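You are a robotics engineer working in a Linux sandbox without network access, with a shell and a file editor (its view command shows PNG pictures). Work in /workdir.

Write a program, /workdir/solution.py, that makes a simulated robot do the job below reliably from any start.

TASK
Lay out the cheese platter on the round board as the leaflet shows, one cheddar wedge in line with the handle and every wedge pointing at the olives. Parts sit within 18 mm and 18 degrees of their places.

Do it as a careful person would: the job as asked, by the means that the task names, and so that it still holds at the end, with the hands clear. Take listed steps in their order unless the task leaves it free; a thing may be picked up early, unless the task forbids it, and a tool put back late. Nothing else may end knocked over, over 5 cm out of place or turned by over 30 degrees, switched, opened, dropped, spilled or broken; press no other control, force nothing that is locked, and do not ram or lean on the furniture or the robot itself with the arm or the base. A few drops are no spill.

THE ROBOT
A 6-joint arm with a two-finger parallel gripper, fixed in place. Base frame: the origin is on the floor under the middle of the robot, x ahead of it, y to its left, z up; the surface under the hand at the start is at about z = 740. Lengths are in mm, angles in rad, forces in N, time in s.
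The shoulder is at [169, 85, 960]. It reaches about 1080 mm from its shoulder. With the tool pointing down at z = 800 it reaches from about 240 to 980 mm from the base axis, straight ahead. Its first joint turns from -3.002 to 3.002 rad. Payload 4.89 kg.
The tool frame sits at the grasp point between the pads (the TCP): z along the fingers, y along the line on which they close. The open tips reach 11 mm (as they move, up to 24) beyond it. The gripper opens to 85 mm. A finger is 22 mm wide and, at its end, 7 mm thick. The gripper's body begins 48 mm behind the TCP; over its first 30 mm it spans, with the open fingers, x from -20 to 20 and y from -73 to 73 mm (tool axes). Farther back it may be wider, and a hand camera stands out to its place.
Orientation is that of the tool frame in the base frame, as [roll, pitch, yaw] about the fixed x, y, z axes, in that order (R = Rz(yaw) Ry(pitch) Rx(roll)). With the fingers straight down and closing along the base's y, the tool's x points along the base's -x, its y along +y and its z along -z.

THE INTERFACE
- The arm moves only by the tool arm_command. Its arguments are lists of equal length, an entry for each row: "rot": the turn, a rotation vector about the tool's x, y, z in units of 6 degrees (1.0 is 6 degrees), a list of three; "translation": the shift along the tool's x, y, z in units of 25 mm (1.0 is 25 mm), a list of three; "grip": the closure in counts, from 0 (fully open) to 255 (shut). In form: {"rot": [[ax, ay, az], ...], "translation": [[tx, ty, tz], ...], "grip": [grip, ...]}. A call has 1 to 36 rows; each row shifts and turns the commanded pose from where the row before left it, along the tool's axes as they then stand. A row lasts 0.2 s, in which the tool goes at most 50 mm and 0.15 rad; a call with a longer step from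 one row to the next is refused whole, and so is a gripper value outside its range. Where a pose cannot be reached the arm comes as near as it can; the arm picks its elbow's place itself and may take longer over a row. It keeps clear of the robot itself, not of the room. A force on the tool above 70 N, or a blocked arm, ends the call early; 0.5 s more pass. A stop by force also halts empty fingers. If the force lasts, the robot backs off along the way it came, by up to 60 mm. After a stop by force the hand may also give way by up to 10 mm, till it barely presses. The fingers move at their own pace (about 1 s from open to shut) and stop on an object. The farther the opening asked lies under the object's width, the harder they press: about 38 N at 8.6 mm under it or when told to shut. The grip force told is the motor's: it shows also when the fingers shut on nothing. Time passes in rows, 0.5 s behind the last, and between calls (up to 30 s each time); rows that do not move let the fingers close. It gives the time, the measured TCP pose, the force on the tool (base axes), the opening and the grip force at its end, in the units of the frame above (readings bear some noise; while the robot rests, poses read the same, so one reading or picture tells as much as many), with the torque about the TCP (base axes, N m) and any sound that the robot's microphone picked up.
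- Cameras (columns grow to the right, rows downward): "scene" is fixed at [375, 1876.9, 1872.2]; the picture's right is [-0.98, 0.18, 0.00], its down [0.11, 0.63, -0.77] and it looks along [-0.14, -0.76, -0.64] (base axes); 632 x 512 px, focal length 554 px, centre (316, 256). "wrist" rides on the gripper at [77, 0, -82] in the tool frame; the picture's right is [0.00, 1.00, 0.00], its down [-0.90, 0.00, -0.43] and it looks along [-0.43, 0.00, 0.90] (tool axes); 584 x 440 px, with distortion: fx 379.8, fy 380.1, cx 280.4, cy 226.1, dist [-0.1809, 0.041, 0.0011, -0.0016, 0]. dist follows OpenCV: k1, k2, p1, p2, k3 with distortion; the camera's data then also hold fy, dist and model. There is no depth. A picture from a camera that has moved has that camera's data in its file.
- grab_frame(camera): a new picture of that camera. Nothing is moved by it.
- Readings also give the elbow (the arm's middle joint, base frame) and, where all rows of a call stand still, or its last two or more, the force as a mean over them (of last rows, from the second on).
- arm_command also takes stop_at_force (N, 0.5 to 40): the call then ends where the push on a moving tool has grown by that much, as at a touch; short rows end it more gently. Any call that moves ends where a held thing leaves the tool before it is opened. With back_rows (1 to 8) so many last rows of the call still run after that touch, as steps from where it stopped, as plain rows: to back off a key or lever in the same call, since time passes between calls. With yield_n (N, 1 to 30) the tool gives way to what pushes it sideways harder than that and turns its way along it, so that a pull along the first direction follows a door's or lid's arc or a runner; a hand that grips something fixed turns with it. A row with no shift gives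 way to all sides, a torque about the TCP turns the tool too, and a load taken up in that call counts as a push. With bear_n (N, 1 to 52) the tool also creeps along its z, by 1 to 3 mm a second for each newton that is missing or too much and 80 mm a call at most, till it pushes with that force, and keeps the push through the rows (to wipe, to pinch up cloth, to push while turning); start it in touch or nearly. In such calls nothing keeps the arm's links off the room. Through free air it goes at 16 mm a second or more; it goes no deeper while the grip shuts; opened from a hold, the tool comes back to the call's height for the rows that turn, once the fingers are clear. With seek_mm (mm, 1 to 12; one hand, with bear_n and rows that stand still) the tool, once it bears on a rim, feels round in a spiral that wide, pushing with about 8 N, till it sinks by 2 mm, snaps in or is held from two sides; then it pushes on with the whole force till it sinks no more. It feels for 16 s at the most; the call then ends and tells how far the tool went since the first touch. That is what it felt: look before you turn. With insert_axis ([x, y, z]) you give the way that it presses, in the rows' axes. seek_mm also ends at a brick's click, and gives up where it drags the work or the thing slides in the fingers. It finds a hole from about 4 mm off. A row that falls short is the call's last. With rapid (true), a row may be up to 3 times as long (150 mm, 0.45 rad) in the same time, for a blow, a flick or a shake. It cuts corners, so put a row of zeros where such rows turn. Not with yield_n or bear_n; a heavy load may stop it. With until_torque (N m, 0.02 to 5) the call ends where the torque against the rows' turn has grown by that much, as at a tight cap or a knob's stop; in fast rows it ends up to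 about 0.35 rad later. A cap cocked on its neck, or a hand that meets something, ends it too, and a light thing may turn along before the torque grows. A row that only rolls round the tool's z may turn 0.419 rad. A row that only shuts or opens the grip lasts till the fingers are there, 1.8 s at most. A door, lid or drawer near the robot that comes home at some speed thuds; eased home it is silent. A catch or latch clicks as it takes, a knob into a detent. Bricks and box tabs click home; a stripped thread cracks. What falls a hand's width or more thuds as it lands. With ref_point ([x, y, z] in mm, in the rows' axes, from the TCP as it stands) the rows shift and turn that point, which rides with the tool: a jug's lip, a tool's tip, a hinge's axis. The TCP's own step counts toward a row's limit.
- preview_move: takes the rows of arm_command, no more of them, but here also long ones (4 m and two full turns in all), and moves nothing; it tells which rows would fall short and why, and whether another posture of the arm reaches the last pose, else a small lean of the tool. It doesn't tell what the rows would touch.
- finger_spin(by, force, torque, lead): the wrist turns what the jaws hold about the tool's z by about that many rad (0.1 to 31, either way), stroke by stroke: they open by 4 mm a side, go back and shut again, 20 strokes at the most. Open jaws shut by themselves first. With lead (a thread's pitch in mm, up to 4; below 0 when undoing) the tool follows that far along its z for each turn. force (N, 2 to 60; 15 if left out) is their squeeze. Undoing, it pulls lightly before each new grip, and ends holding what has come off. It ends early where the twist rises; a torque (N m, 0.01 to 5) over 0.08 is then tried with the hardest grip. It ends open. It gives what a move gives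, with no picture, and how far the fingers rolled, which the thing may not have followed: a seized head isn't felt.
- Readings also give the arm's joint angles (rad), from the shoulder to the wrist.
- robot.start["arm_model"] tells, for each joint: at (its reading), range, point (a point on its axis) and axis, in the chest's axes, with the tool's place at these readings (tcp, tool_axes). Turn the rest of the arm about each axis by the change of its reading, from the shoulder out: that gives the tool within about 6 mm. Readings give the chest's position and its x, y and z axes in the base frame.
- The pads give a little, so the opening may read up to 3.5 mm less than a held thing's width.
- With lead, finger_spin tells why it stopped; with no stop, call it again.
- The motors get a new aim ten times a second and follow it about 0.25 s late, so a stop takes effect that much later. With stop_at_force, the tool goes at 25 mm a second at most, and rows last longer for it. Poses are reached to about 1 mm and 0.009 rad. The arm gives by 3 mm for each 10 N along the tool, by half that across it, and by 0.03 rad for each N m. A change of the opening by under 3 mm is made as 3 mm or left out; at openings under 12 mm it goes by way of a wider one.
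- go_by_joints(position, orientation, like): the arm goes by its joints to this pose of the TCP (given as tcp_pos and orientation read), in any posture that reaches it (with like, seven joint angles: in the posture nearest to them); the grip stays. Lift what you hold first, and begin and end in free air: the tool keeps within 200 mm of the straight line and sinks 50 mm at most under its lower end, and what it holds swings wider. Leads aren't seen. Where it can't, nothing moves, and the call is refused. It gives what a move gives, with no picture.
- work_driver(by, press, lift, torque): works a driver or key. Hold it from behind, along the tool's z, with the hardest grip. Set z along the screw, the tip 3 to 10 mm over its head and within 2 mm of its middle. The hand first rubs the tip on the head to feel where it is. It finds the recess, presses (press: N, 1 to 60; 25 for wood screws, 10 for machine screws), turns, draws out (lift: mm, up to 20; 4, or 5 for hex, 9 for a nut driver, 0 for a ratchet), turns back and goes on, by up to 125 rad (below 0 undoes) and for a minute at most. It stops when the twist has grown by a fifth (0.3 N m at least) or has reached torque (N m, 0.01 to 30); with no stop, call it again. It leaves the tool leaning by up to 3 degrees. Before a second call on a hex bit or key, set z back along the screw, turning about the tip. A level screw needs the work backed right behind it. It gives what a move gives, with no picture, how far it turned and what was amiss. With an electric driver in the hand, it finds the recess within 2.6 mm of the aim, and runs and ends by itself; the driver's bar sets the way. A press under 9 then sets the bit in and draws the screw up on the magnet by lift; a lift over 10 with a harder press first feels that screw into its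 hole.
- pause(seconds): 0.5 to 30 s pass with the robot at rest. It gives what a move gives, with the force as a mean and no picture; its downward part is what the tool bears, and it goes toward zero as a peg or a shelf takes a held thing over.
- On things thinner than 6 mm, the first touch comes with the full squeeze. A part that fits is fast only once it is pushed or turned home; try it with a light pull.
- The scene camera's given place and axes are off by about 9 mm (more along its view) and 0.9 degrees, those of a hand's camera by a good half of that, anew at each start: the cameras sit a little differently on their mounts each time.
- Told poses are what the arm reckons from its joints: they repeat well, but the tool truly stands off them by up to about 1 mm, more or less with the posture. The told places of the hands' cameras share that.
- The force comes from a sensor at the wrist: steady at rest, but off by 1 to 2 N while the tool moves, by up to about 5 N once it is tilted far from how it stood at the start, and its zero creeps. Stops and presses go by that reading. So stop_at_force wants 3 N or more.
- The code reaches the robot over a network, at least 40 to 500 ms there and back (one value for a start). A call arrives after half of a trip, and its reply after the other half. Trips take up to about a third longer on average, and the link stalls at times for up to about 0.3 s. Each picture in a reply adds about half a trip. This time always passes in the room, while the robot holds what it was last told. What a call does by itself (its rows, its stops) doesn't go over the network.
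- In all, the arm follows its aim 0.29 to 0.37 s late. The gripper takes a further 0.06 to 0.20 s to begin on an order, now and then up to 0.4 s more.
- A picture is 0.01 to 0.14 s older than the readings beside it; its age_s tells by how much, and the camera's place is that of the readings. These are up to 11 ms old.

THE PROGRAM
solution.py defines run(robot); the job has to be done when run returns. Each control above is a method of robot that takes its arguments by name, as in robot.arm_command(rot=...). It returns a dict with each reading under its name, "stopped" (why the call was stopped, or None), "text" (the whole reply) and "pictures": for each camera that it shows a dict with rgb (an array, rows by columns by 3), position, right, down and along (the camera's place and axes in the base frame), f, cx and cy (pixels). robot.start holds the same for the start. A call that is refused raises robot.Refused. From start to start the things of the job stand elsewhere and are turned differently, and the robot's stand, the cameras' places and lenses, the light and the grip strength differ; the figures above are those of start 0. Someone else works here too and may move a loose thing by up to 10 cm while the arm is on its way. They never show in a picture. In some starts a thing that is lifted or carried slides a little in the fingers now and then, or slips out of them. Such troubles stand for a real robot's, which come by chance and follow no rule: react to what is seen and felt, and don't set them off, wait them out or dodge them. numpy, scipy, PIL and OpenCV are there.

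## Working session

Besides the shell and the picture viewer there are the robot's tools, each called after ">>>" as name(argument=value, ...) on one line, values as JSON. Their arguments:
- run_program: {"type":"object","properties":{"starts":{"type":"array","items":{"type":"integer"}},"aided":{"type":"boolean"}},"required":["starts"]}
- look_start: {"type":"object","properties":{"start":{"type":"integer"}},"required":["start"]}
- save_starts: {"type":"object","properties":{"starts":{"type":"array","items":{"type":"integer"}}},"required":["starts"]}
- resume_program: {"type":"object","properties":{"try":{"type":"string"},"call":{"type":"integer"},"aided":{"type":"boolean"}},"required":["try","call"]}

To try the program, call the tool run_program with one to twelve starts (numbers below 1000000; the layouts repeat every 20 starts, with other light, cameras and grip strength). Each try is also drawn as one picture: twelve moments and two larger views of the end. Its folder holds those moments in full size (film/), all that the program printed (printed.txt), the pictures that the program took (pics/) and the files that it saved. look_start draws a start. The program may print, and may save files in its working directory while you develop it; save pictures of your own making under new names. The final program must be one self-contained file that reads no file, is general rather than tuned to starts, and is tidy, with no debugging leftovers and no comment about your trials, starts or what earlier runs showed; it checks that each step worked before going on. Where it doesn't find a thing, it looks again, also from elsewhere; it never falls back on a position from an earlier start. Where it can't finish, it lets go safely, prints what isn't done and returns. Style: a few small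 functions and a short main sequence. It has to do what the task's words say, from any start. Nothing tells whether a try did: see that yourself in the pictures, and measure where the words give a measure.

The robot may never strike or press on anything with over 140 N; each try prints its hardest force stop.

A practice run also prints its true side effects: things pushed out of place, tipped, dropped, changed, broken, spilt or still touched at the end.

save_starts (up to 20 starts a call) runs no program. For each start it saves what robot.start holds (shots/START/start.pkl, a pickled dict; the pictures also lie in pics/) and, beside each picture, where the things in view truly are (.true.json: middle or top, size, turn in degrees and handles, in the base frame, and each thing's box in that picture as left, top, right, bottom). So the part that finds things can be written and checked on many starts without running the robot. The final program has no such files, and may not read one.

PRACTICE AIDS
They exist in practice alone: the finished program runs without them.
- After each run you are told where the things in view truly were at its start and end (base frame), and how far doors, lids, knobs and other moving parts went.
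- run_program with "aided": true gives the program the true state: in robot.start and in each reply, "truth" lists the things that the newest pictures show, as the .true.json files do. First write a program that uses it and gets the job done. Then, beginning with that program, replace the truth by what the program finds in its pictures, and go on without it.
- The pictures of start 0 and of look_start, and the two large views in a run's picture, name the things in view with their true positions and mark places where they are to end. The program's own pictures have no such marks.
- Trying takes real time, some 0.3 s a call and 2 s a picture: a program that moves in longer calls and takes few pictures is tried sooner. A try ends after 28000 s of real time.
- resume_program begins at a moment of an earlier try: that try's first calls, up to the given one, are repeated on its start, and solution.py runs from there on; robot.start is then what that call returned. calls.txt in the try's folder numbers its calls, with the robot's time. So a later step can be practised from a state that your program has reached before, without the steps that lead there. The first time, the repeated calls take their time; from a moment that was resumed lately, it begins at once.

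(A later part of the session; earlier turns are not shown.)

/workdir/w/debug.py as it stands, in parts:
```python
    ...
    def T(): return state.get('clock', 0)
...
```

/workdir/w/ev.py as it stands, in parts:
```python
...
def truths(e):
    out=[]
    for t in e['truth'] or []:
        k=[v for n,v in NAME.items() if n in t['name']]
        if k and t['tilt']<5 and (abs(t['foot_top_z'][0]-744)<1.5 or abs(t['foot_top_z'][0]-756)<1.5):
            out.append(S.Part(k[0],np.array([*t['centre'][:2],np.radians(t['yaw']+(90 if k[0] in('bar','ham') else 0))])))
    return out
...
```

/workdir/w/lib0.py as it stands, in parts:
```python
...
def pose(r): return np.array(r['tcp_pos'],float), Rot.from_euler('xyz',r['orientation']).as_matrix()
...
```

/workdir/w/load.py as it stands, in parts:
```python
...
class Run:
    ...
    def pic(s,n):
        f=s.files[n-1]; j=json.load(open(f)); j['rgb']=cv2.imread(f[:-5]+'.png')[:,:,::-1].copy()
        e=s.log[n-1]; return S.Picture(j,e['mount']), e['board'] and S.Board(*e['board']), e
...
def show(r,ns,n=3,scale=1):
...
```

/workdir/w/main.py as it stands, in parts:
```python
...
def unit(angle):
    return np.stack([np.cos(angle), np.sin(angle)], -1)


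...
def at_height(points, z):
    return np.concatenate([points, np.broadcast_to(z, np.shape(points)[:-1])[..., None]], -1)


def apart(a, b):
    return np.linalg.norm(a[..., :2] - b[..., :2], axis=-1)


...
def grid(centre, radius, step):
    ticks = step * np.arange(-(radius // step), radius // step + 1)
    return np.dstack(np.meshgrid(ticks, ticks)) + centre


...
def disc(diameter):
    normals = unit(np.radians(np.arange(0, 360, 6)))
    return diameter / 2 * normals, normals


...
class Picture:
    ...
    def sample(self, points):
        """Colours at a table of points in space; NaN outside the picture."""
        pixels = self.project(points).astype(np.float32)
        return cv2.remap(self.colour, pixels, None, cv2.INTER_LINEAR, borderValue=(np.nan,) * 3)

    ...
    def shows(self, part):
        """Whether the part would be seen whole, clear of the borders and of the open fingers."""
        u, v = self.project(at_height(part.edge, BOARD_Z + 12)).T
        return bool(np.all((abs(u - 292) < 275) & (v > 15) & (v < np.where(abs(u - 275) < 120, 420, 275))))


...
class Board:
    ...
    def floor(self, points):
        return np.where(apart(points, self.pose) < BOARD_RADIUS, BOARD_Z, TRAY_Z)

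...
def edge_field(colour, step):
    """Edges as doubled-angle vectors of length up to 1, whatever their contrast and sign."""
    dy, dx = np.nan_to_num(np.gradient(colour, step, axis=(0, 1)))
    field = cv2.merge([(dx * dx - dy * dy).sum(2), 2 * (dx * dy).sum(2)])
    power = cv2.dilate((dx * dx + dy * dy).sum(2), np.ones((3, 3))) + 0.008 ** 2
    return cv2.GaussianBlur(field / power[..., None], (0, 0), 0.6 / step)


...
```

>>> run_program(starts=[20,21,22,24], aided=true)

```text
start 20: the program ran to its end; ended at 649 s after 263 calls; force stops 0; side effects: none; picture: runs/016_start20/film.png
truly, at the start (base frame, mm): round board middle [664.0, -240.0, 748.0], turned -135.0 degrees; small olive bowl middle [488.0, -520.0, 761.0], turned -137.0 degrees; thick cheddar wedge middle [980.0, -3.0, 754.0], turned -52.0 degrees; thick brie wedge middle [920.0, 75.0, 755.0], turned -49.0 degrees; cranberry cheese bar middle [862.0, 150.0, 753.0], turned -137.0 degrees; ham roll middle [394.0, -310.0, 753.0], turned -140.0 degrees; honey pot middle [501.0, -425.0, 758.0], turned -137.0 degrees; salami rose middle [444.0, -364.0, 756.0], turned -137.0 degrees; thick cheddar wedge middle [922.0, -48.0, 754.0], turned -48.0 degrees; thick brie wedge middle [862.0, 29.0, 755.0], turned -52.0 degrees; cranberry cheese bar middle [804.0, 105.0, 753.0], turned -141.0 degrees; ham roll middle [340.0, -360.0, 753.0], turned -137.0 degrees; almond pot middle [438.0, -466.0, 758.0], turned -137.0 degrees; salami rose middle [390.0, -415.0, 756.0], turned -87.0 degrees; thick cheddar wedge middle [863.0, -93.0, 754.0], turned -44.0 degrees; thick brie wedge middle [803.0, -16.0, 755.0], turned -55.0 degrees
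truly, at the end (base frame, mm): round board middle [664.0, -240.0, 748.0], turned -135.0 degrees; small olive bowl middle [642.0, -219.0, 773.0], turned -90.0 degrees; thick cheddar wedge middle [700.0, -276.0, 766.0], turned -45.0 degrees; thick brie wedge middle [717.0, -199.0, 767.0], turned 16.0 degrees; cranberry cheese bar middle [677.0, -85.0, 765.0], turned 75.0 degrees; ham roll middle [777.0, -182.0, 765.0], turned 15.0 degrees; honey pot middle [765.0, -252.0, 770.0], turned -138.0 degrees; salami rose middle [730.0, -132.0, 768.0], turned -122.0 degrees; thick cheddar wedge middle [662.0, -143.0, 766.0], turned 74.0 degrees; thick brie wedge middle [587.0, -164.0, 767.0], turned 135.0 degrees; cranberry cheese bar middle [743.0, -319.0, 765.0], turned 135.0 degrees; ham roll middle [544.0, -120.0, 765.0], turned -45.0 degrees; almond pot middle [611.0, -100.0, 770.0], turned -46.0 degrees; salami rose middle [522.0, -188.0, 768.0], turned -117.0 degrees; thick cheddar wedge middle [566.0, -240.0, 766.0], turned -165.0 degrees; thick brie wedge middle [623.0, -295.0, 767.0], turned -106.0 degrees
The platter is laid out.
  53.3 #12 TRUTH moved small olive bowl [488.0, -520.0, 761.0] [434.0, -572.0, 761.0] -136.0 0
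  53.3 #12 LOST at hover olives [ 487.  -518.8    0. ]
  57.3 #13 CHECK oli0 che3 bri3 hon1 alm1 cra1 ros3 bar3 ham3 worst None
  62.4 #14 SURVEY [875.3  14.7] oli0 che3 bri3 hon1 alm1 cra1 ros3 bar3 ham3
  71.9 #15 SURVEY [ 409.6 -453. ] oli1 che3 bri3 hon1 alm1 cra1 ros3 bar3 ham3
 179.2 #22 STOP stopped in row 11: the force on the tool changed by as much as was ask [ 568. -239.  784.] [-0.1  0.   0. ] 25.3 8.7
 547.1 #48 STOP stopped in row 11: the force on the tool changed by as much as was ask [ 508. -255.  782.] [-0.5 -0.2 -0.3] 41.6 8.8 7 events
time 649.0 cpu 86 pics 55 worst [('cheddar', 3.4), ('brie', 3.2), ('bar', 3.2)]

start 21: the program ran to its end; ended at 618 s after 251 calls; force stops 0; side effects: none; picture: runs/016_start21/film.png
truly, at the start (base frame, mm): round board middle [700.0, -134.0, 748.0], turned -135.0 degrees; small olive bowl middle [534.0, -416.0, 761.0], turned -138.0 degrees; thick cheddar wedge middle [1014.0, 98.0, 754.0], turned -51.0 degrees; thick brie wedge middle [952.0, 174.0, 755.0], turned -48.0 degrees; cranberry cheese bar middle [892.0, 248.0, 753.0], turned -136.0 degrees; ham roll middle [445.0, -204.0, 753.0], turned -141.0 degrees; honey pot middle [549.0, -321.0, 758.0], turned -138.0 degrees; salami rose middle [494.0, -259.0, 756.0], turned -138.0 degrees; thick cheddar wedge middle [956.0, 51.0, 754.0], turned -47.0 degrees; thick brie wedge middle [895.0, 127.0, 755.0], turned -51.0 degrees; cranberry cheese bar middle [835.0, 201.0, 753.0], turned -140.0 degrees; ham roll middle [390.0, -253.0, 753.0], turned -138.0 degrees; almond pot middle [486.0, -361.0, 758.0], turned -138.0 degrees; salami rose middle [439.0, -308.0, 756.0], turned -88.0 degrees; thick cheddar wedge middle [899.0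, 5.0, 754.0], turned -43.0 degrees; thick brie wedge middle [837.0, 81.0, 755.0], turned -54.0 degrees
truly, at the end (base frame, mm): round board middle [700.0, -134.0, 748.0], turned -135.0 degrees; small olive bowl middle [680.0, -114.0, 773.0], turned -109.0 degrees; thick cheddar wedge middle [697.0, -38.0, 766.0], turned 74.0 degrees; thick brie wedge middle [752.0, -93.0, 767.0], turned 15.0 degrees; cranberry cheese bar middle [715.0, 22.0, 765.0], turned -105.0 degrees; ham roll middle [641.0, -248.0, 765.0], turned 75.0 degrees; honey pot middle [798.0, -146.0, 770.0], turned -139.0 degrees; salami rose middle [711.0, -234.0, 768.0], turned -93.0 degrees; thick cheddar wedge middle [733.0, -168.0, 766.0], turned -45.0 degrees; thick brie wedge middle [622.0, -58.0, 767.0], turned 135.0 degrees; cranberry cheese bar middle [776.0, -213.0, 765.0], turned -45.0 degrees; ham roll middle [579.0, -14.0, 765.0], turned -45.0 degrees; almond pot middle [645.0, 6.0, 770.0], turned -63.0 degrees; salami rose middle [558.0, -82.0, 768.0], turned -133.0 degrees; thick cheddar wedge middle [602.0, -134.0, 766.0], turned -165.0 degrees; thick brie wedge middle [658.0, -187.0, 767.0], turned -105.0 degrees
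The platter is laid out.
 0 events
time 617.9 cpu 76 pics 49 worst [('rose', 5.7), ('brie', 4.0), ('cheddar', 3.0)]

start 22: the program ran to its end; ended at 620 s after 257 calls; force stops 0; side effects: none; picture: runs/016_start22/film.png
truly, at the start (base frame, mm): round board middle [700.0, -205.0, 748.0], turned -135.0 degrees; small olive bowl middle [518.0, -484.0, 761.0], turned -134.0 degrees; thick cheddar wedge middle [1027.0, 25.0, 754.0], turned -50.0 degrees; thick brie wedge middle [965.0, 100.0, 755.0], turned -47.0 degrees; cranberry cheese bar middle [904.0, 173.0, 753.0], turned -135.0 degrees; ham roll middle [413.0, -279.0, 753.0], turned -137.0 degrees; honey pot middle [525.0, -388.0, 758.0], turned -134.0 degrees; salami rose middle [466.0, -331.0, 756.0], turned -134.0 degrees; thick cheddar wedge middle [971.0, -23.0, 754.0], turned -46.0 degrees; thick brie wedge middle [908.0, 53.0, 755.0], turned -50.0 degrees; cranberry cheese bar middle [847.0, 126.0, 753.0], turned -139.0 degrees; ham roll middle [361.0, -332.0, 753.0], turned -134.0 degrees; almond pot middle [465.0, -433.0, 758.0], turned -134.0 degrees; salami rose middle [414.0, -384.0, 756.0], turned -84.0 degrees; thick cheddar wedge middle [914.0, -70.0, 754.0], turned -42.0 degrees; thick brie wedge middle [851.0, 5.0, 755.0], turned -53.0 degrees
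truly, at the end (base frame, mm): round board middle [700.0, -205.0, 748.0], turned -135.0 degrees; small olive bowl middle [679.0, -185.0, 773.0], turned -105.0 degrees; thick cheddar wedge middle [699.0, -108.0, 766.0], turned 75.0 degrees; thick brie wedge middle [754.0, -164.0, 767.0], turned 15.0 degrees; cranberry cheese bar middle [779.0, -282.0, 765.0], turned -45.0 degrees; ham roll middle [642.0, -319.0, 765.0], turned -105.0 degrees; honey pot middle [799.0, -217.0, 770.0], turned -59.0 degrees; salami rose middle [559.0, -153.0, 768.0], turned -165.0 degrees; thick cheddar wedge middle [603.0, -205.0, 766.0], turned -167.0 degrees; thick brie wedge middle [624.0, -129.0, 767.0], turned 134.0 degrees; cranberry cheese bar middle [715.0, -48.0, 765.0], turned -105.0 degrees; ham roll middle [814.0, -148.0, 765.0], turned 15.0 degrees; almond pot middle [647.0, -65.0, 770.0], turned -44.0 degrees; salami rose middle [770.0, -96.0, 768.0], turned -53.0 degrees; thick cheddar wedge middle [735.0, -240.0, 766.0], turned -46.0 degrees; thick brie wedge middle [660.0, -260.0, 767.0], turned -106.0 degrees
The platter is laid out.
  67.8 #12 STOP stopped in row 11: the force on the tool changed by as much as was ask [ 679. -185.  779.] [ 0.2 -0.3  0. ] 54.1 7.6
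 112.8 #16 TRUTH moved thick cheddar wedge [971.0, -23.0, 754.0] [1002.0, 25.0, 754.0] -46.0 0
 112.8 #16 LOST at hover cheddar [969.2 -21.4   5.5]
 116.1 #17 TRUTH moved thick cheddar wedge [1002.0, 25.0, 754.0] [1021.0, 55.0, 754.0] -48.0 0
 116.1 #17 CHECK oli1 che2 bri3 hon1 alm1 cra1 ros3 bar3 ham3 worst ('cheddar', 2.3)
 141.2 #19 CHECK oli1 che2 bri3 hon1 alm1 cra1 ros3 bar3 ham3 worst ('cheddar', 2.5)
 147.1 #20 SURVEY [911.5  49.9] oli1 che3 bri3 hon1 alm1 cra1 ros3 bar3 ham3 12 events
time 619.9 cpu 83 pics 52 worst [('rose', 6.0), ('cheddar', 3.0), ('bar', 2.7)]

start 24: the program ran to its end; ended at 656 s after 279 calls; force stops 0; side effects: none; picture: runs/016_start24/film.png
truly, at the start (base frame, mm): round board middle [629.0, -205.0, 748.0], turned -135.0 degrees; small olive bowl middle [460.0, -481.0, 761.0], turned -133.0 degrees; thick cheddar wedge middle [948.0, 51.0, 754.0], turned -41.0 degrees; thick brie wedge middle [874.0, 116.0, 755.0], turned -38.0 degrees; cranberry cheese bar middle [803.0, 178.0, 753.0], turned -126.0 degrees; ham roll middle [353.0, -277.0, 753.0], turned -136.0 degrees; honey pot middle [467.0, -385.0, 758.0], turned -133.0 degrees; salami rose middle [407.0, -328.0, 756.0], turned -133.0 degrees; thick cheddar wedge middle [899.0, -5.0, 754.0], turned -37.0 degrees; thick brie wedge middle [826.0, 60.0, 755.0], turned -41.0 degrees; cranberry cheese bar middle [754.0, 122.0, 753.0], turned -130.0 degrees; ham roll middle [302.0, -331.0, 753.0], turned -133.0 degrees; almond pot middle [407.0, -430.0, 758.0], turned -133.0 degrees; salami rose middle [356.0, -382.0, 756.0], turned -83.0 degrees; thick cheddar wedge middle [851.0, -60.0, 754.0], turned -33.0 degrees; thick brie wedge middle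 [777.0, 4.0, 755.0], turned -44.0 degrees
truly, at the end (base frame, mm): round board middle [629.0, -205.0, 748.0], turned -135.0 degrees; small olive bowl middle [609.0, -184.0, 773.0], turned -104.0 degrees; thick cheddar wedge middle [664.0, -239.0, 766.0], turned -45.0 degrees; thick brie wedge middle [684.0, -164.0, 767.0], turned 15.0 degrees; cranberry cheese bar middle [645.0, -49.0, 765.0], turned -105.0 degrees; ham roll middle [746.0, -148.0, 765.0], turned 15.0 degrees; honey pot middle [728.0, -218.0, 770.0], turned -59.0 degrees; salami rose middle [639.0, -305.0, 768.0], turned -74.0 degrees; thick cheddar wedge middle [629.0, -109.0, 766.0], turned 75.0 degrees; thick brie wedge middle [590.0, -260.0, 767.0], turned -104.0 degrees; cranberry cheese bar middle [475.0, -221.0, 765.0], turned -164.0 degrees; ham roll middle [511.0, -87.0, 765.0], turned -44.0 degrees; almond pot middle [577.0, -65.0, 770.0], turned -41.0 degrees; salami rose middle [489.0, -153.0, 768.0], turned -23.0 degrees; thick cheddar wedge middle [536.0, -204.0, 766.0], turned -165.0 degrees; thick brie wedge middle [556.0, -130.0, 767.0], turned 135.0 degrees
The platter is laid out.
 118.0 #16 STOP stopped in row 11: the force on the tool changed by as much as was ask [ 630. -108.  784.] [0.7 0.4 0.8] 26.5 7.7
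 176.1 #20 STOP stopped in row 11: the force on the tool changed by as much as was ask [ 684. -163.  783.] [0.3 0.6 0.5] 27.3 6.4
 201.8 #22 STOP stopped in row 7: the held thing left the tool; the commanded pose is  [ 590. -258.  799.] [0.4 0.9 0.3] 24.0 0.0
 201.8 #22 CARRY False [ 0.3 -0.2 16. ] 24.0 0.0
 208.7 #23 CHECK oli1 che3 bri4 hon1 alm1 cra1 ros3 bar3 ham3 worst ('brie', 8.5)
 233.6 #25 CHECK oli1 che3 bri4 hon1 alm1 cra1 ros3 bar3 ham3 worst ('cheddar', 2.2)
 242.6 #26 LOST at hover brie [826.   61.4   5.6] 21 events
time 655.6 cpu 95 pics 59 worst [('rose', 8.0), ('brie', 2.3), ('cheddar', 1.9)]
```

```bash
cd /workdir; cut -c1-200 runs/016_start22/log.txt | head -50; echo; cut -c1-200 runs/016_start24/log.txt | sed -n 18,70p
```

```text
   6.2 #2 found [ 681.3 -186.    -0.8]
  32.2 #9 calibrated [ 678.7 -183.9  -44.9] [ 0.9 -2.5  1.1  0.1  0.1 -0.6] [35.  29.5]
  38.2 #10 survey [911.5  49.9] oli0 che3 bri3 hon0 alm0 cra0 ros0 bar3 ham0
  46.6 #11 survey [ 445.9 -417.8] oli1 che3 bri3 hon1 alm1 cra1 ros3 bar3 ham3
  53.0 #12 approach olives [ 517.2 -483.     0. ] d [ 0.  -0.8  0. ] fit 0.58 cost 0.0 w 54.58504477435539 lean 0 554
  59.2 #12 pick olives [-0.   0.  -0.5] 54.1 8.2
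  67.8 #12 STOP stopped in row 11: the force on the tool changed by as much as was ask [ 679. -185.  779.] [ 0.2 -0.3  0. ] 54.1 7.6
  67.8 #12 carry [ 0.2 -1.3  0.4] 54.1 7.6
  73.2 #13 check oli1 che3 bri3 hon1 alm1 cra1 ros3 bar3 ham3 worst ('olives', 0.7)
  81.8 #14 approach cheddar [1026.5   25.9  309.9] d [-0.8 -0.8  0. ] fit 0.62 cost 1.16 w 25.900963836224168 lean -25 796
  87.8 #14 pick cheddar [-0.4 -0.4 -0.5] 25.3 6.1
 100.2 #14 carry [-0.1  0.5  0.2] 25.3 6.5
 107.1 #15 check oli1 che3 bri3 hon1 alm1 cra1 ros3 bar3 ham3 worst ('cheddar', 2.5)
 112.8 #16 TRUTH moved thick cheddar wedge [971.0, -23.0, 754.0] [1002.0, 25.0, 754.0] -46.0 0
 112.8 #16 LOST at hover cheddar [969.2 -21.4   5.5]
 116.1 #17 TRUTH moved thick cheddar wedge [1002.0, 25.0, 754.0] [1021.0, 55.0, 754.0] -48.0 0
 116.1 #17 CHECK oli1 che2 bri3 hon1 alm1 cra1 ros3 bar3 ham3 worst ('cheddar', 2.3)
 122.1 #18 approach cheddar [912.5 -68.9 318.8] d [0. 0. 0.] fit 0.65 cost 0.06 w 25.900963836224168 lean 0 747
 128.1 #18 pick cheddar [ 0.  -0.4 -0.3] 25.6 7.6
 135.5 #18 carry [ 0.5 -0.1  0.2] 25.6 8.0
 141.2 #19 CHECK oli1 che2 bri3 hon1 alm1 cra1 ros3 bar3 ham3 worst ('cheddar', 2.5)
 147.1 #20 SURVEY [911.5  49.9] oli1 che3 bri3 hon1 alm1 cra1 ros3 bar3 ham3
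 154.7 #21 approach cheddar [1019.3   55.6  312.9] d [-0.8  0.   0. ] fit 0.6 cost 0.94 w 25.900963836224168 lean -20 799
 160.5 #21 pick cheddar [ 0.6 -0.2 -1. ] 25.6 7.8
 170.9 #21 carry [ 0.1 -0.1  0. ] 25.6 8.4
 176.2 #22 check oli1 che3 bri3 hon1 alm1 cra1 ros3 bar3 ham3 worst ('cheddar', 2.3)
 182.0 #23 approach brie [964.  100.4 312.9] d [0.  0.8 0. ] fit 0.59 cost 0.4 w 27.855494177510526 lean 8 780
 187.9 #23 pick brie [-0.1  0.7  0.6] 26.4 5.3
 196.7 #23 carry [-0.4 -0.8  0.1] 26.4 5.6
 202.2 #24 check oli1 che3 bri3 hon1 alm1 cra1 ros3 bar3 ham3 worst ('cheddar', 2.9)
 211.0 #25 approach brie [906.5  53.1 309.9] d [ 0.  -0.8  0. ] fit 0.58 cost 0.22 w 27.855494177510526 lean 0 739
 217.2 #25 pick brie [-0.5  0.3 -0.9] 26.4 7.6
 228.2 #25 carry [0.3 0.1 0.3] 26.4 6.6
 233.8 #26 check oli1 che3 bri3 hon1 alm1 cra1 ros3 bar3 ham3 worst ('cheddar', 2.5)
 240.5 #27 approach brie [850.    5.9 306.9] d [0.8 0.  0. ] fit 0.58 cost 0.16 w 27.855494177510526 lean 0 681
 246.4 #27 pick brie [-0.2 -0.3  0.1] 26.9 7.6
 255.2 #27 STOP stopped in row 11: the force on the tool changed by as much as was ask [ 659. -259.  783.] [ 0.2 -0.6  0.4] 26.9 7.5
 255.2 #27 carry [ 0.5 -0.7 -0.1] 26.9 7.5
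 261.9 #28 check oli1 che3 bri3 hon1 alm1 cra1 ros3 bar3 ham3 worst ('cheddar', 2.5)
 269.3 #29 approach honey [ 525.5 -388.5    0. ] d [-0.8  0.   0. ] fit 0.61 cost 0.13 w 45.98740035934703 lean 0 493
 275.1 #29 pick honey [0.2 0.5 0.4] 45.6 5.9
 284.2 #29 STOP stopped in row 11: the force on the tool changed by as much as was ask [ 799. -217.  781.] [-0.5 -0.7  0. ] 45.6 6.5
 284.2 #29 carry [ 0.9 -1.   0.1] 45.6 6.5
 289.8 #30 check oli1 che3 bri3 hon1 alm1 cra1 ros3 bar3 ham3 worst ('cheddar', 2.4)
 298.7 #31 approach almonds [ 465.2 -433.     0. ] d [0. 0. 0.] fit 0.61 cost 0.07 w 45.98740035934703 lean 0 480
 304.8 #31 pick almonds [ 0.4 -0.1  1.1] 45.1 5.9
 315.3 #31 carry [ 0.8 -0.8  0.1] 45.1 5.5
 320.9 #32 check oli1 che3 bri3 hon1 alm1 cra1 ros3 bar3 ham3 worst ('cheddar', 2.8)
 329.2 #33 approach cranberries [ 422.  -494.2    0. ] d [0. 0. 0.] fit 0.61 cost 0.02 w 45.98740035934703 lean 0 500
 334.9 #33 pick cranberries [-0.2  0.5  0.5] 45.1 6.6

 130.9 #18 approach cheddar [851.3 -58.8 327.8] d [0. 0. 0.] fit 0.65 cost 0.2 w 25.900963836224168 lean 0 684
 136.8 #18 pick cheddar [ 0.2 -0.3 -0.2] 26.7 9.1
 146.7 #18 carry [-0.2  0.1  0.2] 26.7 9.0
 154.8 #19 check oli1 che3 bri3 hon1 alm1 cra1 ros3 bar3 ham3 worst ('cheddar', 2.3)
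 161.6 #20 approach brie [874.  117.2 321.8] d [0.8 0.  0. ] fit 0.54 cost 0.11 w 27.855494177510526 lean 0 714
 167.3 #20 pick brie [-0.7 -0.2  0.2] 27.3 5.7
 176.1 #20 STOP stopped in row 11: the force on the tool changed by as much as was ask [ 684. -163.  783.] [0.3 0.6 0.5] 27.3 6.4
 176.1 #20 carry [0.1 0.2 0.3] 27.3 6.4
 181.8 #21 check oli1 che3 bri3 hon1 alm1 cra1 ros3 bar3 ham3 worst ('cheddar', 1.6)
 187.5 #22 approach brie [826.   60.7 318.8] d [0.  0.8 0. ] fit 0.55 cost 0.14 w 27.855494177510526 lean 0 659
 193.3 #22 pick brie [ 0.4 -0.2  0.1] 27.5 7.1
 201.8 #22 STOP stopped in row 7: the held thing left the tool; the commanded pose is  [ 590. -258.  799.] [0.4 0.9 0.3] 24.0 0.0
 201.8 #22 CARRY False [ 0.3 -0.2 16. ] 24.0 0.0
 208.7 #23 CHECK oli1 che3 bri4 hon1 alm1 cra1 ros3 bar3 ham3 worst ('brie', 8.5)
 215.7 #24 approach brie [ 588.7 -266.3  256.3] d [-0.8  0.   0. ] fit 0.55 cost 0.18 w 27.855494177510526 lean 0 480
 221.5 #24 pick brie [ 0.7 -0.4  0.8] 27.3 5.7
 226.9 #24 carry [ 0.6 -0.6  0.1] 27.3 6.1
 233.6 #25 CHECK oli1 che3 bri4 hon1 alm1 cra1 ros3 bar3 ham3 worst ('cheddar', 2.2)
 242.6 #26 LOST at hover brie [826.   61.4   5.6]
 248.6 #27 check oli1 che3 bri3 hon1 alm1 cra1 ros3 bar3 ham3 worst ('cheddar', 2.7)
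 257.0 #28 approach brie [778.    4.7 315.9] d [0.  0.8 0. ] fit 0.59 cost 0.23 w 27.855494177510526 lean 0 608
 262.9 #28 pick brie [ 0.1  0.1 -0.4] 27.5 6.3
 273.8 #28 STOP stopped in row 11: the force on the tool changed by as much as was ask [ 555. -128.  783.] [1.1 0.8 1.1] 27.5 6.2
 273.8 #28 carry [-0.4  0.7  0.3] 27.5 6.2
 279.6 #29 check oli1 che3 bri3 hon1 alm1 cra1 ros3 bar3 ham3 worst ('brie', 2.0)
 286.6 #30 approach honey [ 468.2 -384.5    0. ] d [0.8 0.8 0. ] fit 0.6 cost 0.14 w 45.98740035934703 lean 0 448
 292.5 #30 pick honey [-0.8 -0.2  0.2] 45.6 5.8
 301.0 #30 carry [-0.9 -1.3  0. ] 45.6 6.3
 307.0 #31 check oli1 che3 bri3 hon1 alm1 cra1 ros3 bar3 ham3 worst ('brie', 2.2)
 314.3 #32 approach almonds [ 409.  -430.5    0. ] d [0.  0.8 0. ] fit 0.6 cost 0.07 w 45.98740035934703 lean 0 440
 320.1 #32 pick almonds [ 0.2 -1.   0.2] 45.1 3.4
 329.7 #32 STOP stopped in row 10: the force on the tool changed by as much as was ask [578. -64. 783.] [0.9 0.5 0.2] 44.8 3.5
 329.7 #32 carry [ 0.6 -0.1  2.1] 44.8 3.5
 335.4 #33 check oli1 che3 bri3 hon1 alm1 cra1 ros3 bar3 ham3 worst ('cheddar', 2.3)
 343.0 #34 approach cranberries [ 367.5 -491.8    0. ] d [0. 0. 0.] fit 0.6 cost 0.01 w 45.98740035934703 lean 0 467
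 348.7 #34 pick cranberries [ 0.7  0.3 -0.1] 44.8 4.8
 356.4 #34 carry [-0.4  0.   0.3] 44.8 4.8
 362.6 #35 check oli1 che3 bri3 hon1 alm1 cra1 ros3 bar3 ham3 worst ('cheddar', 2.8)
 369.4 #36 LOST at hover rose [ 303.2 -441.8    0. ]
 373.5 #37 CHECK oli1 che3 bri3 hon1 alm1 cra1 ros2 bar3 ham3 worst ('brie', 2.0)
 381.0 #38 approach rose [ 356.7 -381.8    0. ] d [0.8 0.8 0. ] fit 0.46 cost 0.06 w 33.99068722212607 lean 0 368
 387.0 #38 pick rose [-0.5  0.2 -0.3] 33.5 18.2
 395.1 #38 carry [-0.8 -0.4  0.2] 33.5 17.9
 400.8 #39 CHECK oli1 che3 bri3 hon1 alm1 cra1 ros2 bar3 ham3 worst ('brie', 2.2)
 407.7 #40 approach rose [ 408.2 -327.8    0. ] d [0.8 0.  0. ] fit 0.47 cost 0.06 w 33.99068722212607 lean 0 363
 413.7 #40 pick rose [ 0.7 -0.3  0.5] 32.7 17.2
 421.6 #40 carry [-0.8 -0.5  0.2] 32.7 17.6
 427.1 #41 CHECK oli1 che3 bri3 hon1 alm1 cra1 ros2 bar3 ham3 worst ('cheddar', 2.1)
 433.6 #42 SURVEY [842.5  50.4] oli1 che3 bri3 hon1 alm1 cra1 ros2 bar3 ham3
 441.6 #43 SURVEY [ 377.  -417.4] oli1 che3 bri3 hon1 alm1 cra1 ros4 bar3 ham3
 447.8 #44 LOST at hover rose [ 623.9 -314.     0. ]
 450.9 #45 check oli1 che3 bri3 hon1 alm1 cra1 ros3 bar3 ham3 worst ('brie', 2.0)
 458.7 #46 approach rose [ 305.9 -435.2    0. ] d [0.8 0.  0. ] fit 0.51 cost 0.02 w 33.99068722212607 lean 0 386
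```

View /workdir/runs/016_start24/film.png

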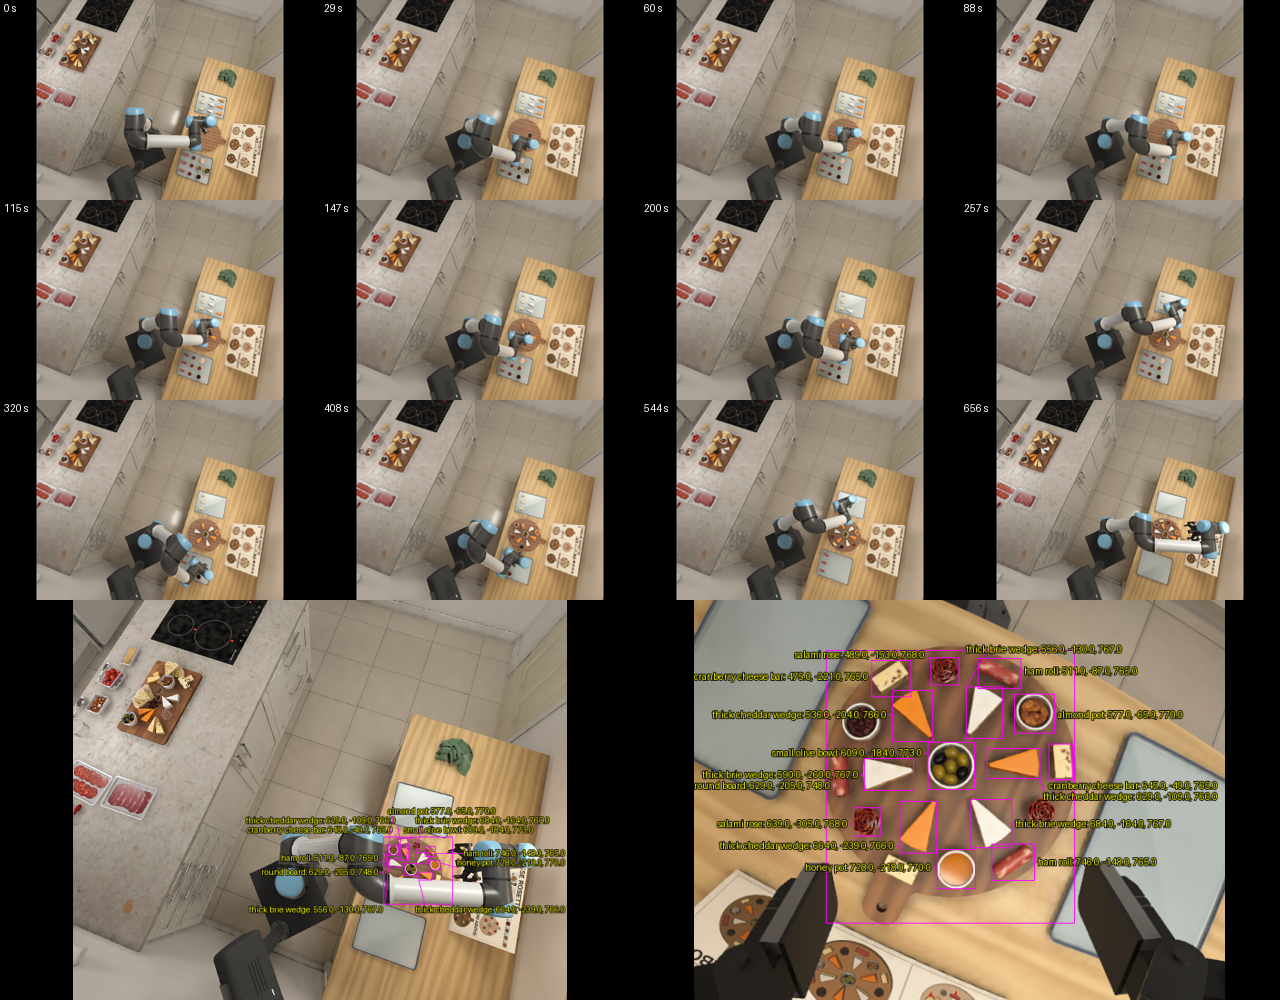

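```bash
cd /workdir; export OMP_NUM_THREADS=1 OPENBLAS_NUM_THREADS=1; time python3 w/ev.py 3 20 21 22 24; cut -c1-200 runs/016_start24/log.txt | sed -n 70,110p
```

```text
olives  surv n 26 ok1.00 str1.00 fit [0.64 0.64 0.66] err [0.8 1.5] 0.0 -0.13..-0.10 0.59..0.71 0.18..0.34 0.36..0.43 1.04..1.20 0.64..0.67
olives  appr n  4 ok1.00 str1.00 fit [0.58 0.58 0.59] err [1.1 1.5] 0.0 -0.13..-0.10 0.58..0.66 0.40..0.45 0.54..0.60 0.91..1.10 0.58..0.60
cheddar surv n 64 ok1.00 str1.00 fit [0.6  0.62 0.65] err [0.8 2.4] 2.0 0.02..0.24 0.20..0.77 0.00..0.02 0.02..0.06 0.27..0.94 0.60..0.71
cheddar appr n 12 ok1.00 str1.00 fit [0.6  0.6  0.64] err [0.8 1.7] 0.0 0.15..0.27 0.34..0.69 0.01..0.01 0.03..0.17 0.76..1.08 0.60..0.66
brie    surv n 63 ok1.00 str1.00 fit [0.53 0.55 0.6 ] err [0.8 1.7] 2.0 -0.32..-0.25 -0.26..-0.20 0.00..0.01 0.01..0.01 0.02..0.32 0.53..0.65
brie    appr n 13 ok1.00 str1.00 fit [0.53 0.54 0.57] err [0.8 2.4] 0.0 -0.28..-0.23 -0.24..-0.19 0.00..0.01 0.01..0.02 0.05..0.34 0.53..0.60
honey   surv n 14 ok1.00 str1.00 fit [0.65 0.66 0.68] err [0.9 2.1] 0.0 0.22..0.28 0.61..0.90 0.01..0.03 0.11..0.19 0.59..1.02 0.65..0.70
honey   appr n  6 ok1.00 str1.00 fit [0.6  0.6  0.61] err [0.8 1.7] 0.0 0.20..0.27 0.50..1.21 0.02..0.04 0.25..0.58 0.76..0.94 0.60..0.62
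almonds surv n 27 ok1.00 str1.00 fit [0.63 0.63 0.65] err [0.8 2.1] 0.0 0.19..0.25 0.24..0.34 0.09..0.19 0.13..0.17 0.65..1.39 0.63..0.68
almonds appr n  4 ok1.00 str1.00 fit [0.61 0.61 0.62] err [1.1 1.7] 0.0 0.20..0.24 0.28..0.31 0.16..0.18 0.15..0.16 1.04..1.08 0.61..0.62
cranber surv n 14 ok1.00 str1.00 fit [0.64 0.64 0.65] err [0.  1.1] 0.0 0.24..0.33 -0.28..-0.24 0.23..0.35 0.10..0.16 0.93..1.58 0.64..0.67
cranber appr n  4 ok1.00 str1.00 fit [0.6  0.6  0.61] err [0. 0.] 0.0 0.29..0.32 -0.26..-0.23 0.52..0.58 0.14..0.17 1.05..1.22 0.60..0.62
rose    surv n 55 ok1.00 str0.95 fit [0.33 0.36 0.46] err [1.1 4.4] 0.0 0.42..0.66 -0.14..-0.01 0.12..0.54 0.18..0.47 0.43..1.02 0.33..0.54
rose    appr n  8 ok1.00 str1.00 fit [0.45 0.46 0.47] err [0.8 1.7] 0.0 0.55..0.67 -0.13..-0.08 0.57..0.73 0.28..0.34 0.86..0.98 0.45..0.49
bar     surv n 34 ok1.00 str1.00 fit [0.56 0.57 0.6 ] err [0.8 1.5] 0.0 -0.26..-0.18 -0.06..0.01 0.01..0.02 0.02..0.04 0.14..0.32 0.56..0.64
bar     appr n  8 ok1.00 str1.00 fit [0.56 0.57 0.59] err [0.9 1.5] 0.0 -0.17..-0.15 0.03..0.06 0.01..0.01 0.02..0.03 0.26..0.34 0.56..0.61
ham     surv n 12 ok1.00 str1.00 fit [0.49 0.49 0.52] err [2.4 3.8] 2.0 0.30..0.46 -0.17..-0.13 0.02..0.04 0.07..0.16 0.32..0.78 0.49..0.56
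ham     appr n  8 ok1.00 str1.00 fit [0.5  0.5  0.52] err [1.1 2.1] 2.0 0.33..0.43 -0.17..-0.14 0.03..0.04 0.19..0.24 0.65..0.78 0.50..0.54
 458.7 #46 approach rose [ 305.9 -435.2    0. ] d [0.8 0.  0. ] fit 0.51 cost 0.02 w 33.99068722212607 lean 0 386
 464.3 #46 pick rose [-0.4  0.5 -0.4] 33.2 17.9
 474.0 #46 carry [ 0.2 -0.1 -0.2] 33.2 18.3
 479.6 #47 check oli1 che3 bri3 hon1 alm1 cra1 ros3 bar3 ham3 worst ('rose', 5.4)
 487.8 #48 approach bar [802.8 179.2 144.5] d [0.  0.8 0. ] fit 0.57 cost 0.3 w 22.0 lean 0 655
 493.6 #48 pick bar [ 0.   0.4 -0.5] 21.9 6.2
 502.2 #48 STOP stopped in row 10: the force on the tool changed by as much as was ask [645. -48. 783.] [1.  1.2 0.8] 21.9 6.5
 502.2 #48 carry [-0.8  0.2  0.4] 21.9 6.5
 508.1 #49 CHECK oli1 che3 bri3 hon1 alm1 cra1 ros3 bar3 ham3 worst ('rose', 8.1)
 516.1 #50 approach bar [754.8 124.7 140. ] d [ 0.  -0.8  0. ] fit 0.57 cost 0.3 w 22.0 lean 0 595
 522.6 #50 pick bar [-0.3  0.3 -0.3] 21.9 7.7
 532.0 #50 STOP stopped in row 11: the force on the tool changed by as much as was ask [ 475. -220.  784.] [0.7 1.  1. ] 21.9 7.5
 532.0 #50 carry [0.3 0.1 0.8] 21.9 7.5
 538.4 #51 check oli1 che3 bri3 hon1 alm1 cra1 ros3 bar3 ham3 worst ('rose', 5.4)
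 544.2 #52 approach bar [706.   68.7 135.6] d [ 0.  -0.8  0. ] fit 0.58 cost 0.42 w 22.0 lean 0 538
 550.0 #52 pick bar [ 0.3 -0.2  0.1] 21.9 6.5
 559.1 #52 carry [0.7 0.1 0.1] 21.9 6.9
 565.3 #53 check oli1 che3 bri3 hon1 alm1 cra1 ros3 bar3 ham3 worst ('rose', 6.8)
 574.2 #54 approach ham [ 251.  -381.8  138.5] d [ 2.2 -1.5  1.5] fit 0.5 cost 0.35 w 52.0 lean 0 312
 580.0 #54 pick ham [-0.5 -0.6  0.4] 48.9 1.0
 588.3 #54 carry [-0.3 -1.   0.2] 48.9 0.6
 595.5 #55 check oli1 che3 bri3 hon1 alm1 cra1 ros3 bar3 ham3 worst ('rose', 5.3)
 604.3 #56 approach ham [ 301.5 -327.8  135.6] d [ 3.  -1.5  1.5] fit 0.52 cost 0.3 w 52.0 lean 0 292
 610.1 #56 pick ham [ 1.1 -0.9  1.2] 49.1 2.0
 619.1 #56 STOP stopped in row 10: the force on the tool changed by as much as was ask [510. -85. 783.] [1.  0.8 0.1] 48.9 1.9
 619.1 #56 carry [-0.5 -0.1  1.9] 48.9 1.9
 625.0 #57 check oli1 che3 bri3 hon1 alm1 cra1 ros3 bar3 ham3 worst ('rose', 4.9)
 633.4 #58 approach ham [ 353.  -273.8  132.6] d [ 2.2 -2.2  1.5] fit 0.52 cost 0.33 w 52.0 lean 0 286
 639.2 #58 pick ham [ 0.2 -0.2  0.4] 48.9 1.2
 649.9 #58 carry [-0.2  0.1 -0.7] 48.9 1.3
 655.6 #59 CHECK oli1 che3 bri3 hon1 alm1 cra1 ros3 bar3 ham3 worst ('rose', 8.0)
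real	0m12.997s
user	0m24.351s
sys	0m0.589s
```

```bash
cd /workdir; python3 - <<'E'
import sys; sys.path.insert(0,'w')
from load import *
r=Run('24'); show(r,[11,36,43,44,46,59],3)
E
```

```text
(no output)
```

View /workdir/w/a.png

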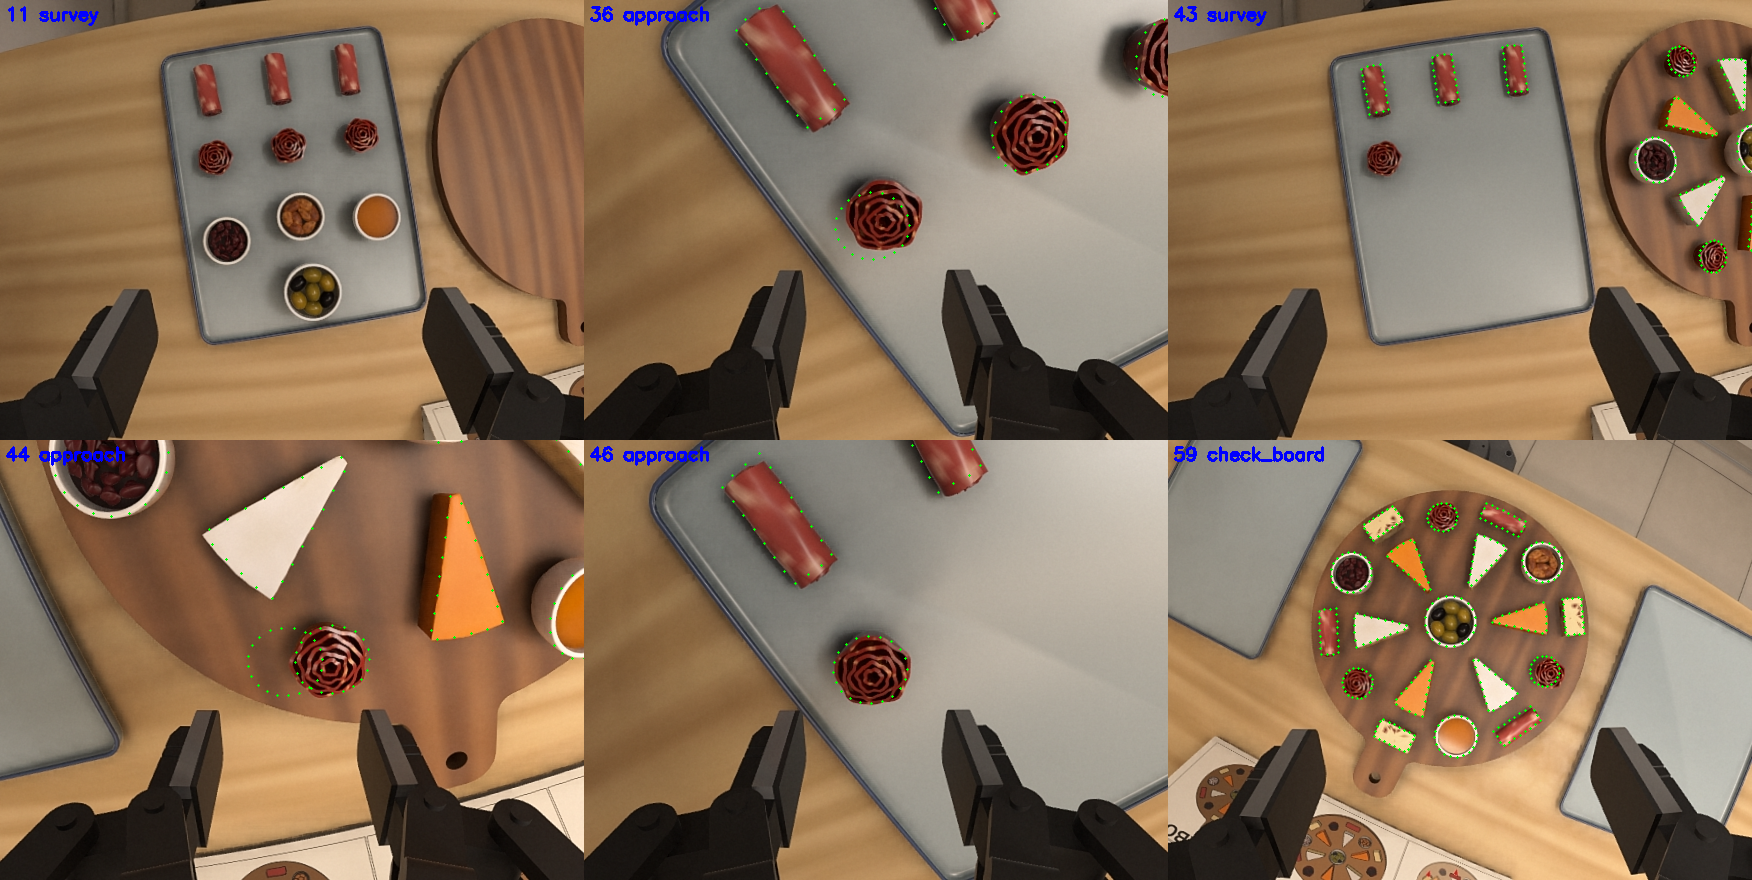

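```bash
cd /workdir; export OMP_NUM_THREADS=1 OPENBLAS_NUM_THREADS=1; cat > w/t10.py <<'E'
from ev import *
def cases(runs):
    out=[]
    for d in runs:
        r=Run(d)
        for n in range(10,len(r.log)+1):
            e=r.log[n-1]
            if not e['truth']: continue
            p,b,e=r.pic(n)
            t=e['truth'][0]; h=np.radians(t['yaw']+90); off=b.pose[:2]-(np.array(t['centre'][:2])-28.5*S.unit(h))
            for q in truths(e):
                if q.name!='rose': continue
                q.pose[:2]+=off
                if e['tag']=='approach':
                    if S.apart(q.pose,e['hand'][0])<15: out.append(('near',p,b,q))
                elif p.shows(q) and n%2==0: out.append(('far' if S.apart(q.pose,p.centre)>260 else 'board' if b.floor(q.pose)==756 else 'tray',p,b,q))
    return out
C=cases(['20','21','22','24','23','28']); print(len(C))
def rings(radii,z):
    def f(p,b,q):
        step=.75; cells=S.grid(q.pose[:2],50,step)
        field=S.edge_field(p.sample(S.at_height(cells,b.floor(q.pose)+z)),step)
        nrm=S.disc(1)[1]; pts=np.vstack([r*nrm for r in radii]); normals=np.vstack([nrm]*len(radii))
        half=int(18/step)+2
        columns, rows = np.maximum(1 - abs(np.arange(-half, half + 1) - pts.T[..., None] / step), 0)
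        doubled = S.unit(2 * (np.arctan2(normals[:, 1], normals[:, 0]))) / len(pts)
        fit=sum(cv2.filter2D(field[..., i], -1, rows.T * doubled[:, i] @ columns) for i in (0, 1))
        fit*=S.apart(cells,q.pose)<22
        return cells.reshape(-1,2)[fit.argmax()]-q.pose[:2],fit.max()
    return f
def blob(z,R=15):
    def f(p,b,q):
        step=.75; cells=S.grid(q.pose[:2],50,step)
        c=np.nan_to_num(p.sample(S.at_height(cells,b.floor(q.pose)+z)))
        red=np.clip((c[...,1]-b.wood[0]-(c[...,2]-b.wood[1])-0.15)/.25,0,1)
        g=np.linalg.norm(S.grid(0,22,step),axis=2); k=(g<R)/(g<R).sum()-((g>R+3)&(g<R+6))/((g>R+3)&(g<R+6)).sum()
        fit=cv2.filter2D(red.astype(np.float32),-1,k)*(S.apart(cells,q.pose)<22)
        return cells.reshape(-1,2)[fit.argmax()]-q.pose[:2],fit.max()
    return f
for name,f in [('old',rings([17],18)),('r16',rings([16],18)),('r3',rings([16,12,8],20)),('r5',rings([17,14.5,12,9.5,7],20)),('r5z22',rings([17,14.5,12,9.5,7],22)),('r5z18',rings([17,14.5,12,9.5,7],18)),('r2',rings([17,13.8],20)),('blob14',blob(14)),('blob17',blob(17))]:
    R=[(c[0],*f(*c[1:])) for c in C]
    print(name,' | '.join(f"{g} {len(E)} err {np.percentile([np.hypot(*e[1]) for e in E],[50,95,100]).round(1)} fit {np.percentile([e[2] for e in E],[0,50]).round(2)}" for g in('near','tray','board','far') for E in [[r for r in R if r[0]==g]] if E))
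E
python3 w/t10.py
```

```text
38
old near 12 err [0.9 1.3 1.7] fit [0.45 0.47] | tray 2 err [0.4 0.7 0.8] fit [0.47 0.49] | board 15 err [1.1 9.4 9.4] fit [0.38 0.39] | far 9 err [0.8 1.6 1.7] fit [0.49 0.5 ]
r16 near 12 err [1.3 1.7 1.7] fit [0.45 0.47] | tray 2 err [1.1 1.5 1.5] fit [0.47 0.47] | board 15 err [1.7 9.2 9.4] fit [0.32 0.34] | far 9 err [0.8 1.5 1.5] fit [0.46 0.49]
r3 near 12 err [0.8 1.1 1.1] fit [0.31 0.32] | tray 2 err [11.1 12.9 13.1] fit [0.24 0.24] | board 15 err [ 6.5 12.7 15. ] fit [0.23 0.23] | far 9 err [ 1.1 11.  15.4] fit [0.26 0.27]
r5 near 12 err [1.1 2.1 2.7] fit [0.27 0.28] | tray 2 err [10.4 12.2 12.4] fit [0.23 0.23] | board 15 err [ 5.9 16.2 16.2] fit [0.22 0.23] | far 9 err [ 2.4 15.3 15.9] fit [0.24 0.24]
r5z22 near 12 err [1.6 2.1 2.7] fit [0.27 0.28] | tray 2 err [10.1 12.3 12.6] fit [0.23 0.23] | board 15 err [ 5.5 17.3 17.3] fit [0.22 0.23] | far 9 err [ 1.5 16.4 17. ] fit [0.24 0.24]
r5z18 near 12 err [1.9 2.7 2.7] fit [0.27 0.28] | tray 2 err [10.  11.5 11.6] fit [0.23 0.23] | board 15 err [ 5.7 15.9 15.9] fit [0.21 0.23] | far 9 err [ 3.8 13.9 14.3] fit [0.24 0.24]
r2 near 12 err [1.6 2.3 2.4] fit [0.34 0.35] | tray 2 err [0.9 1.  1.1] fit [0.35 0.35] | board 15 err [ 1.1 13.1 13.8] fit [0.32 0.33] | far 9 err [2.4 2.9 3. ] fit [0.37 0.39]
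blob14 near 12 err [2.7 3.3 3.4] fit [0.87 0.9 ] | tray 2 err [2.9 3.3 3.4] fit [0.86 0.87] | board 15 err [2.2 2.3 2.4] fit [0.8  0.83] | far 9 err [1.7 2.3 2.4] fit [0.86 0.9 ]
blob17 near 12 err [1.5 1.7 1.7] fit [0.9  0.93] | tray 2 err [2.1 2.6 2.7] fit [0.86 0.87] | board 15 err [1.5 1.7 1.7] fit [0.81 0.84] | far 9 err [0.8 1.1 1.1] fit [0.87 0.9 ]
```

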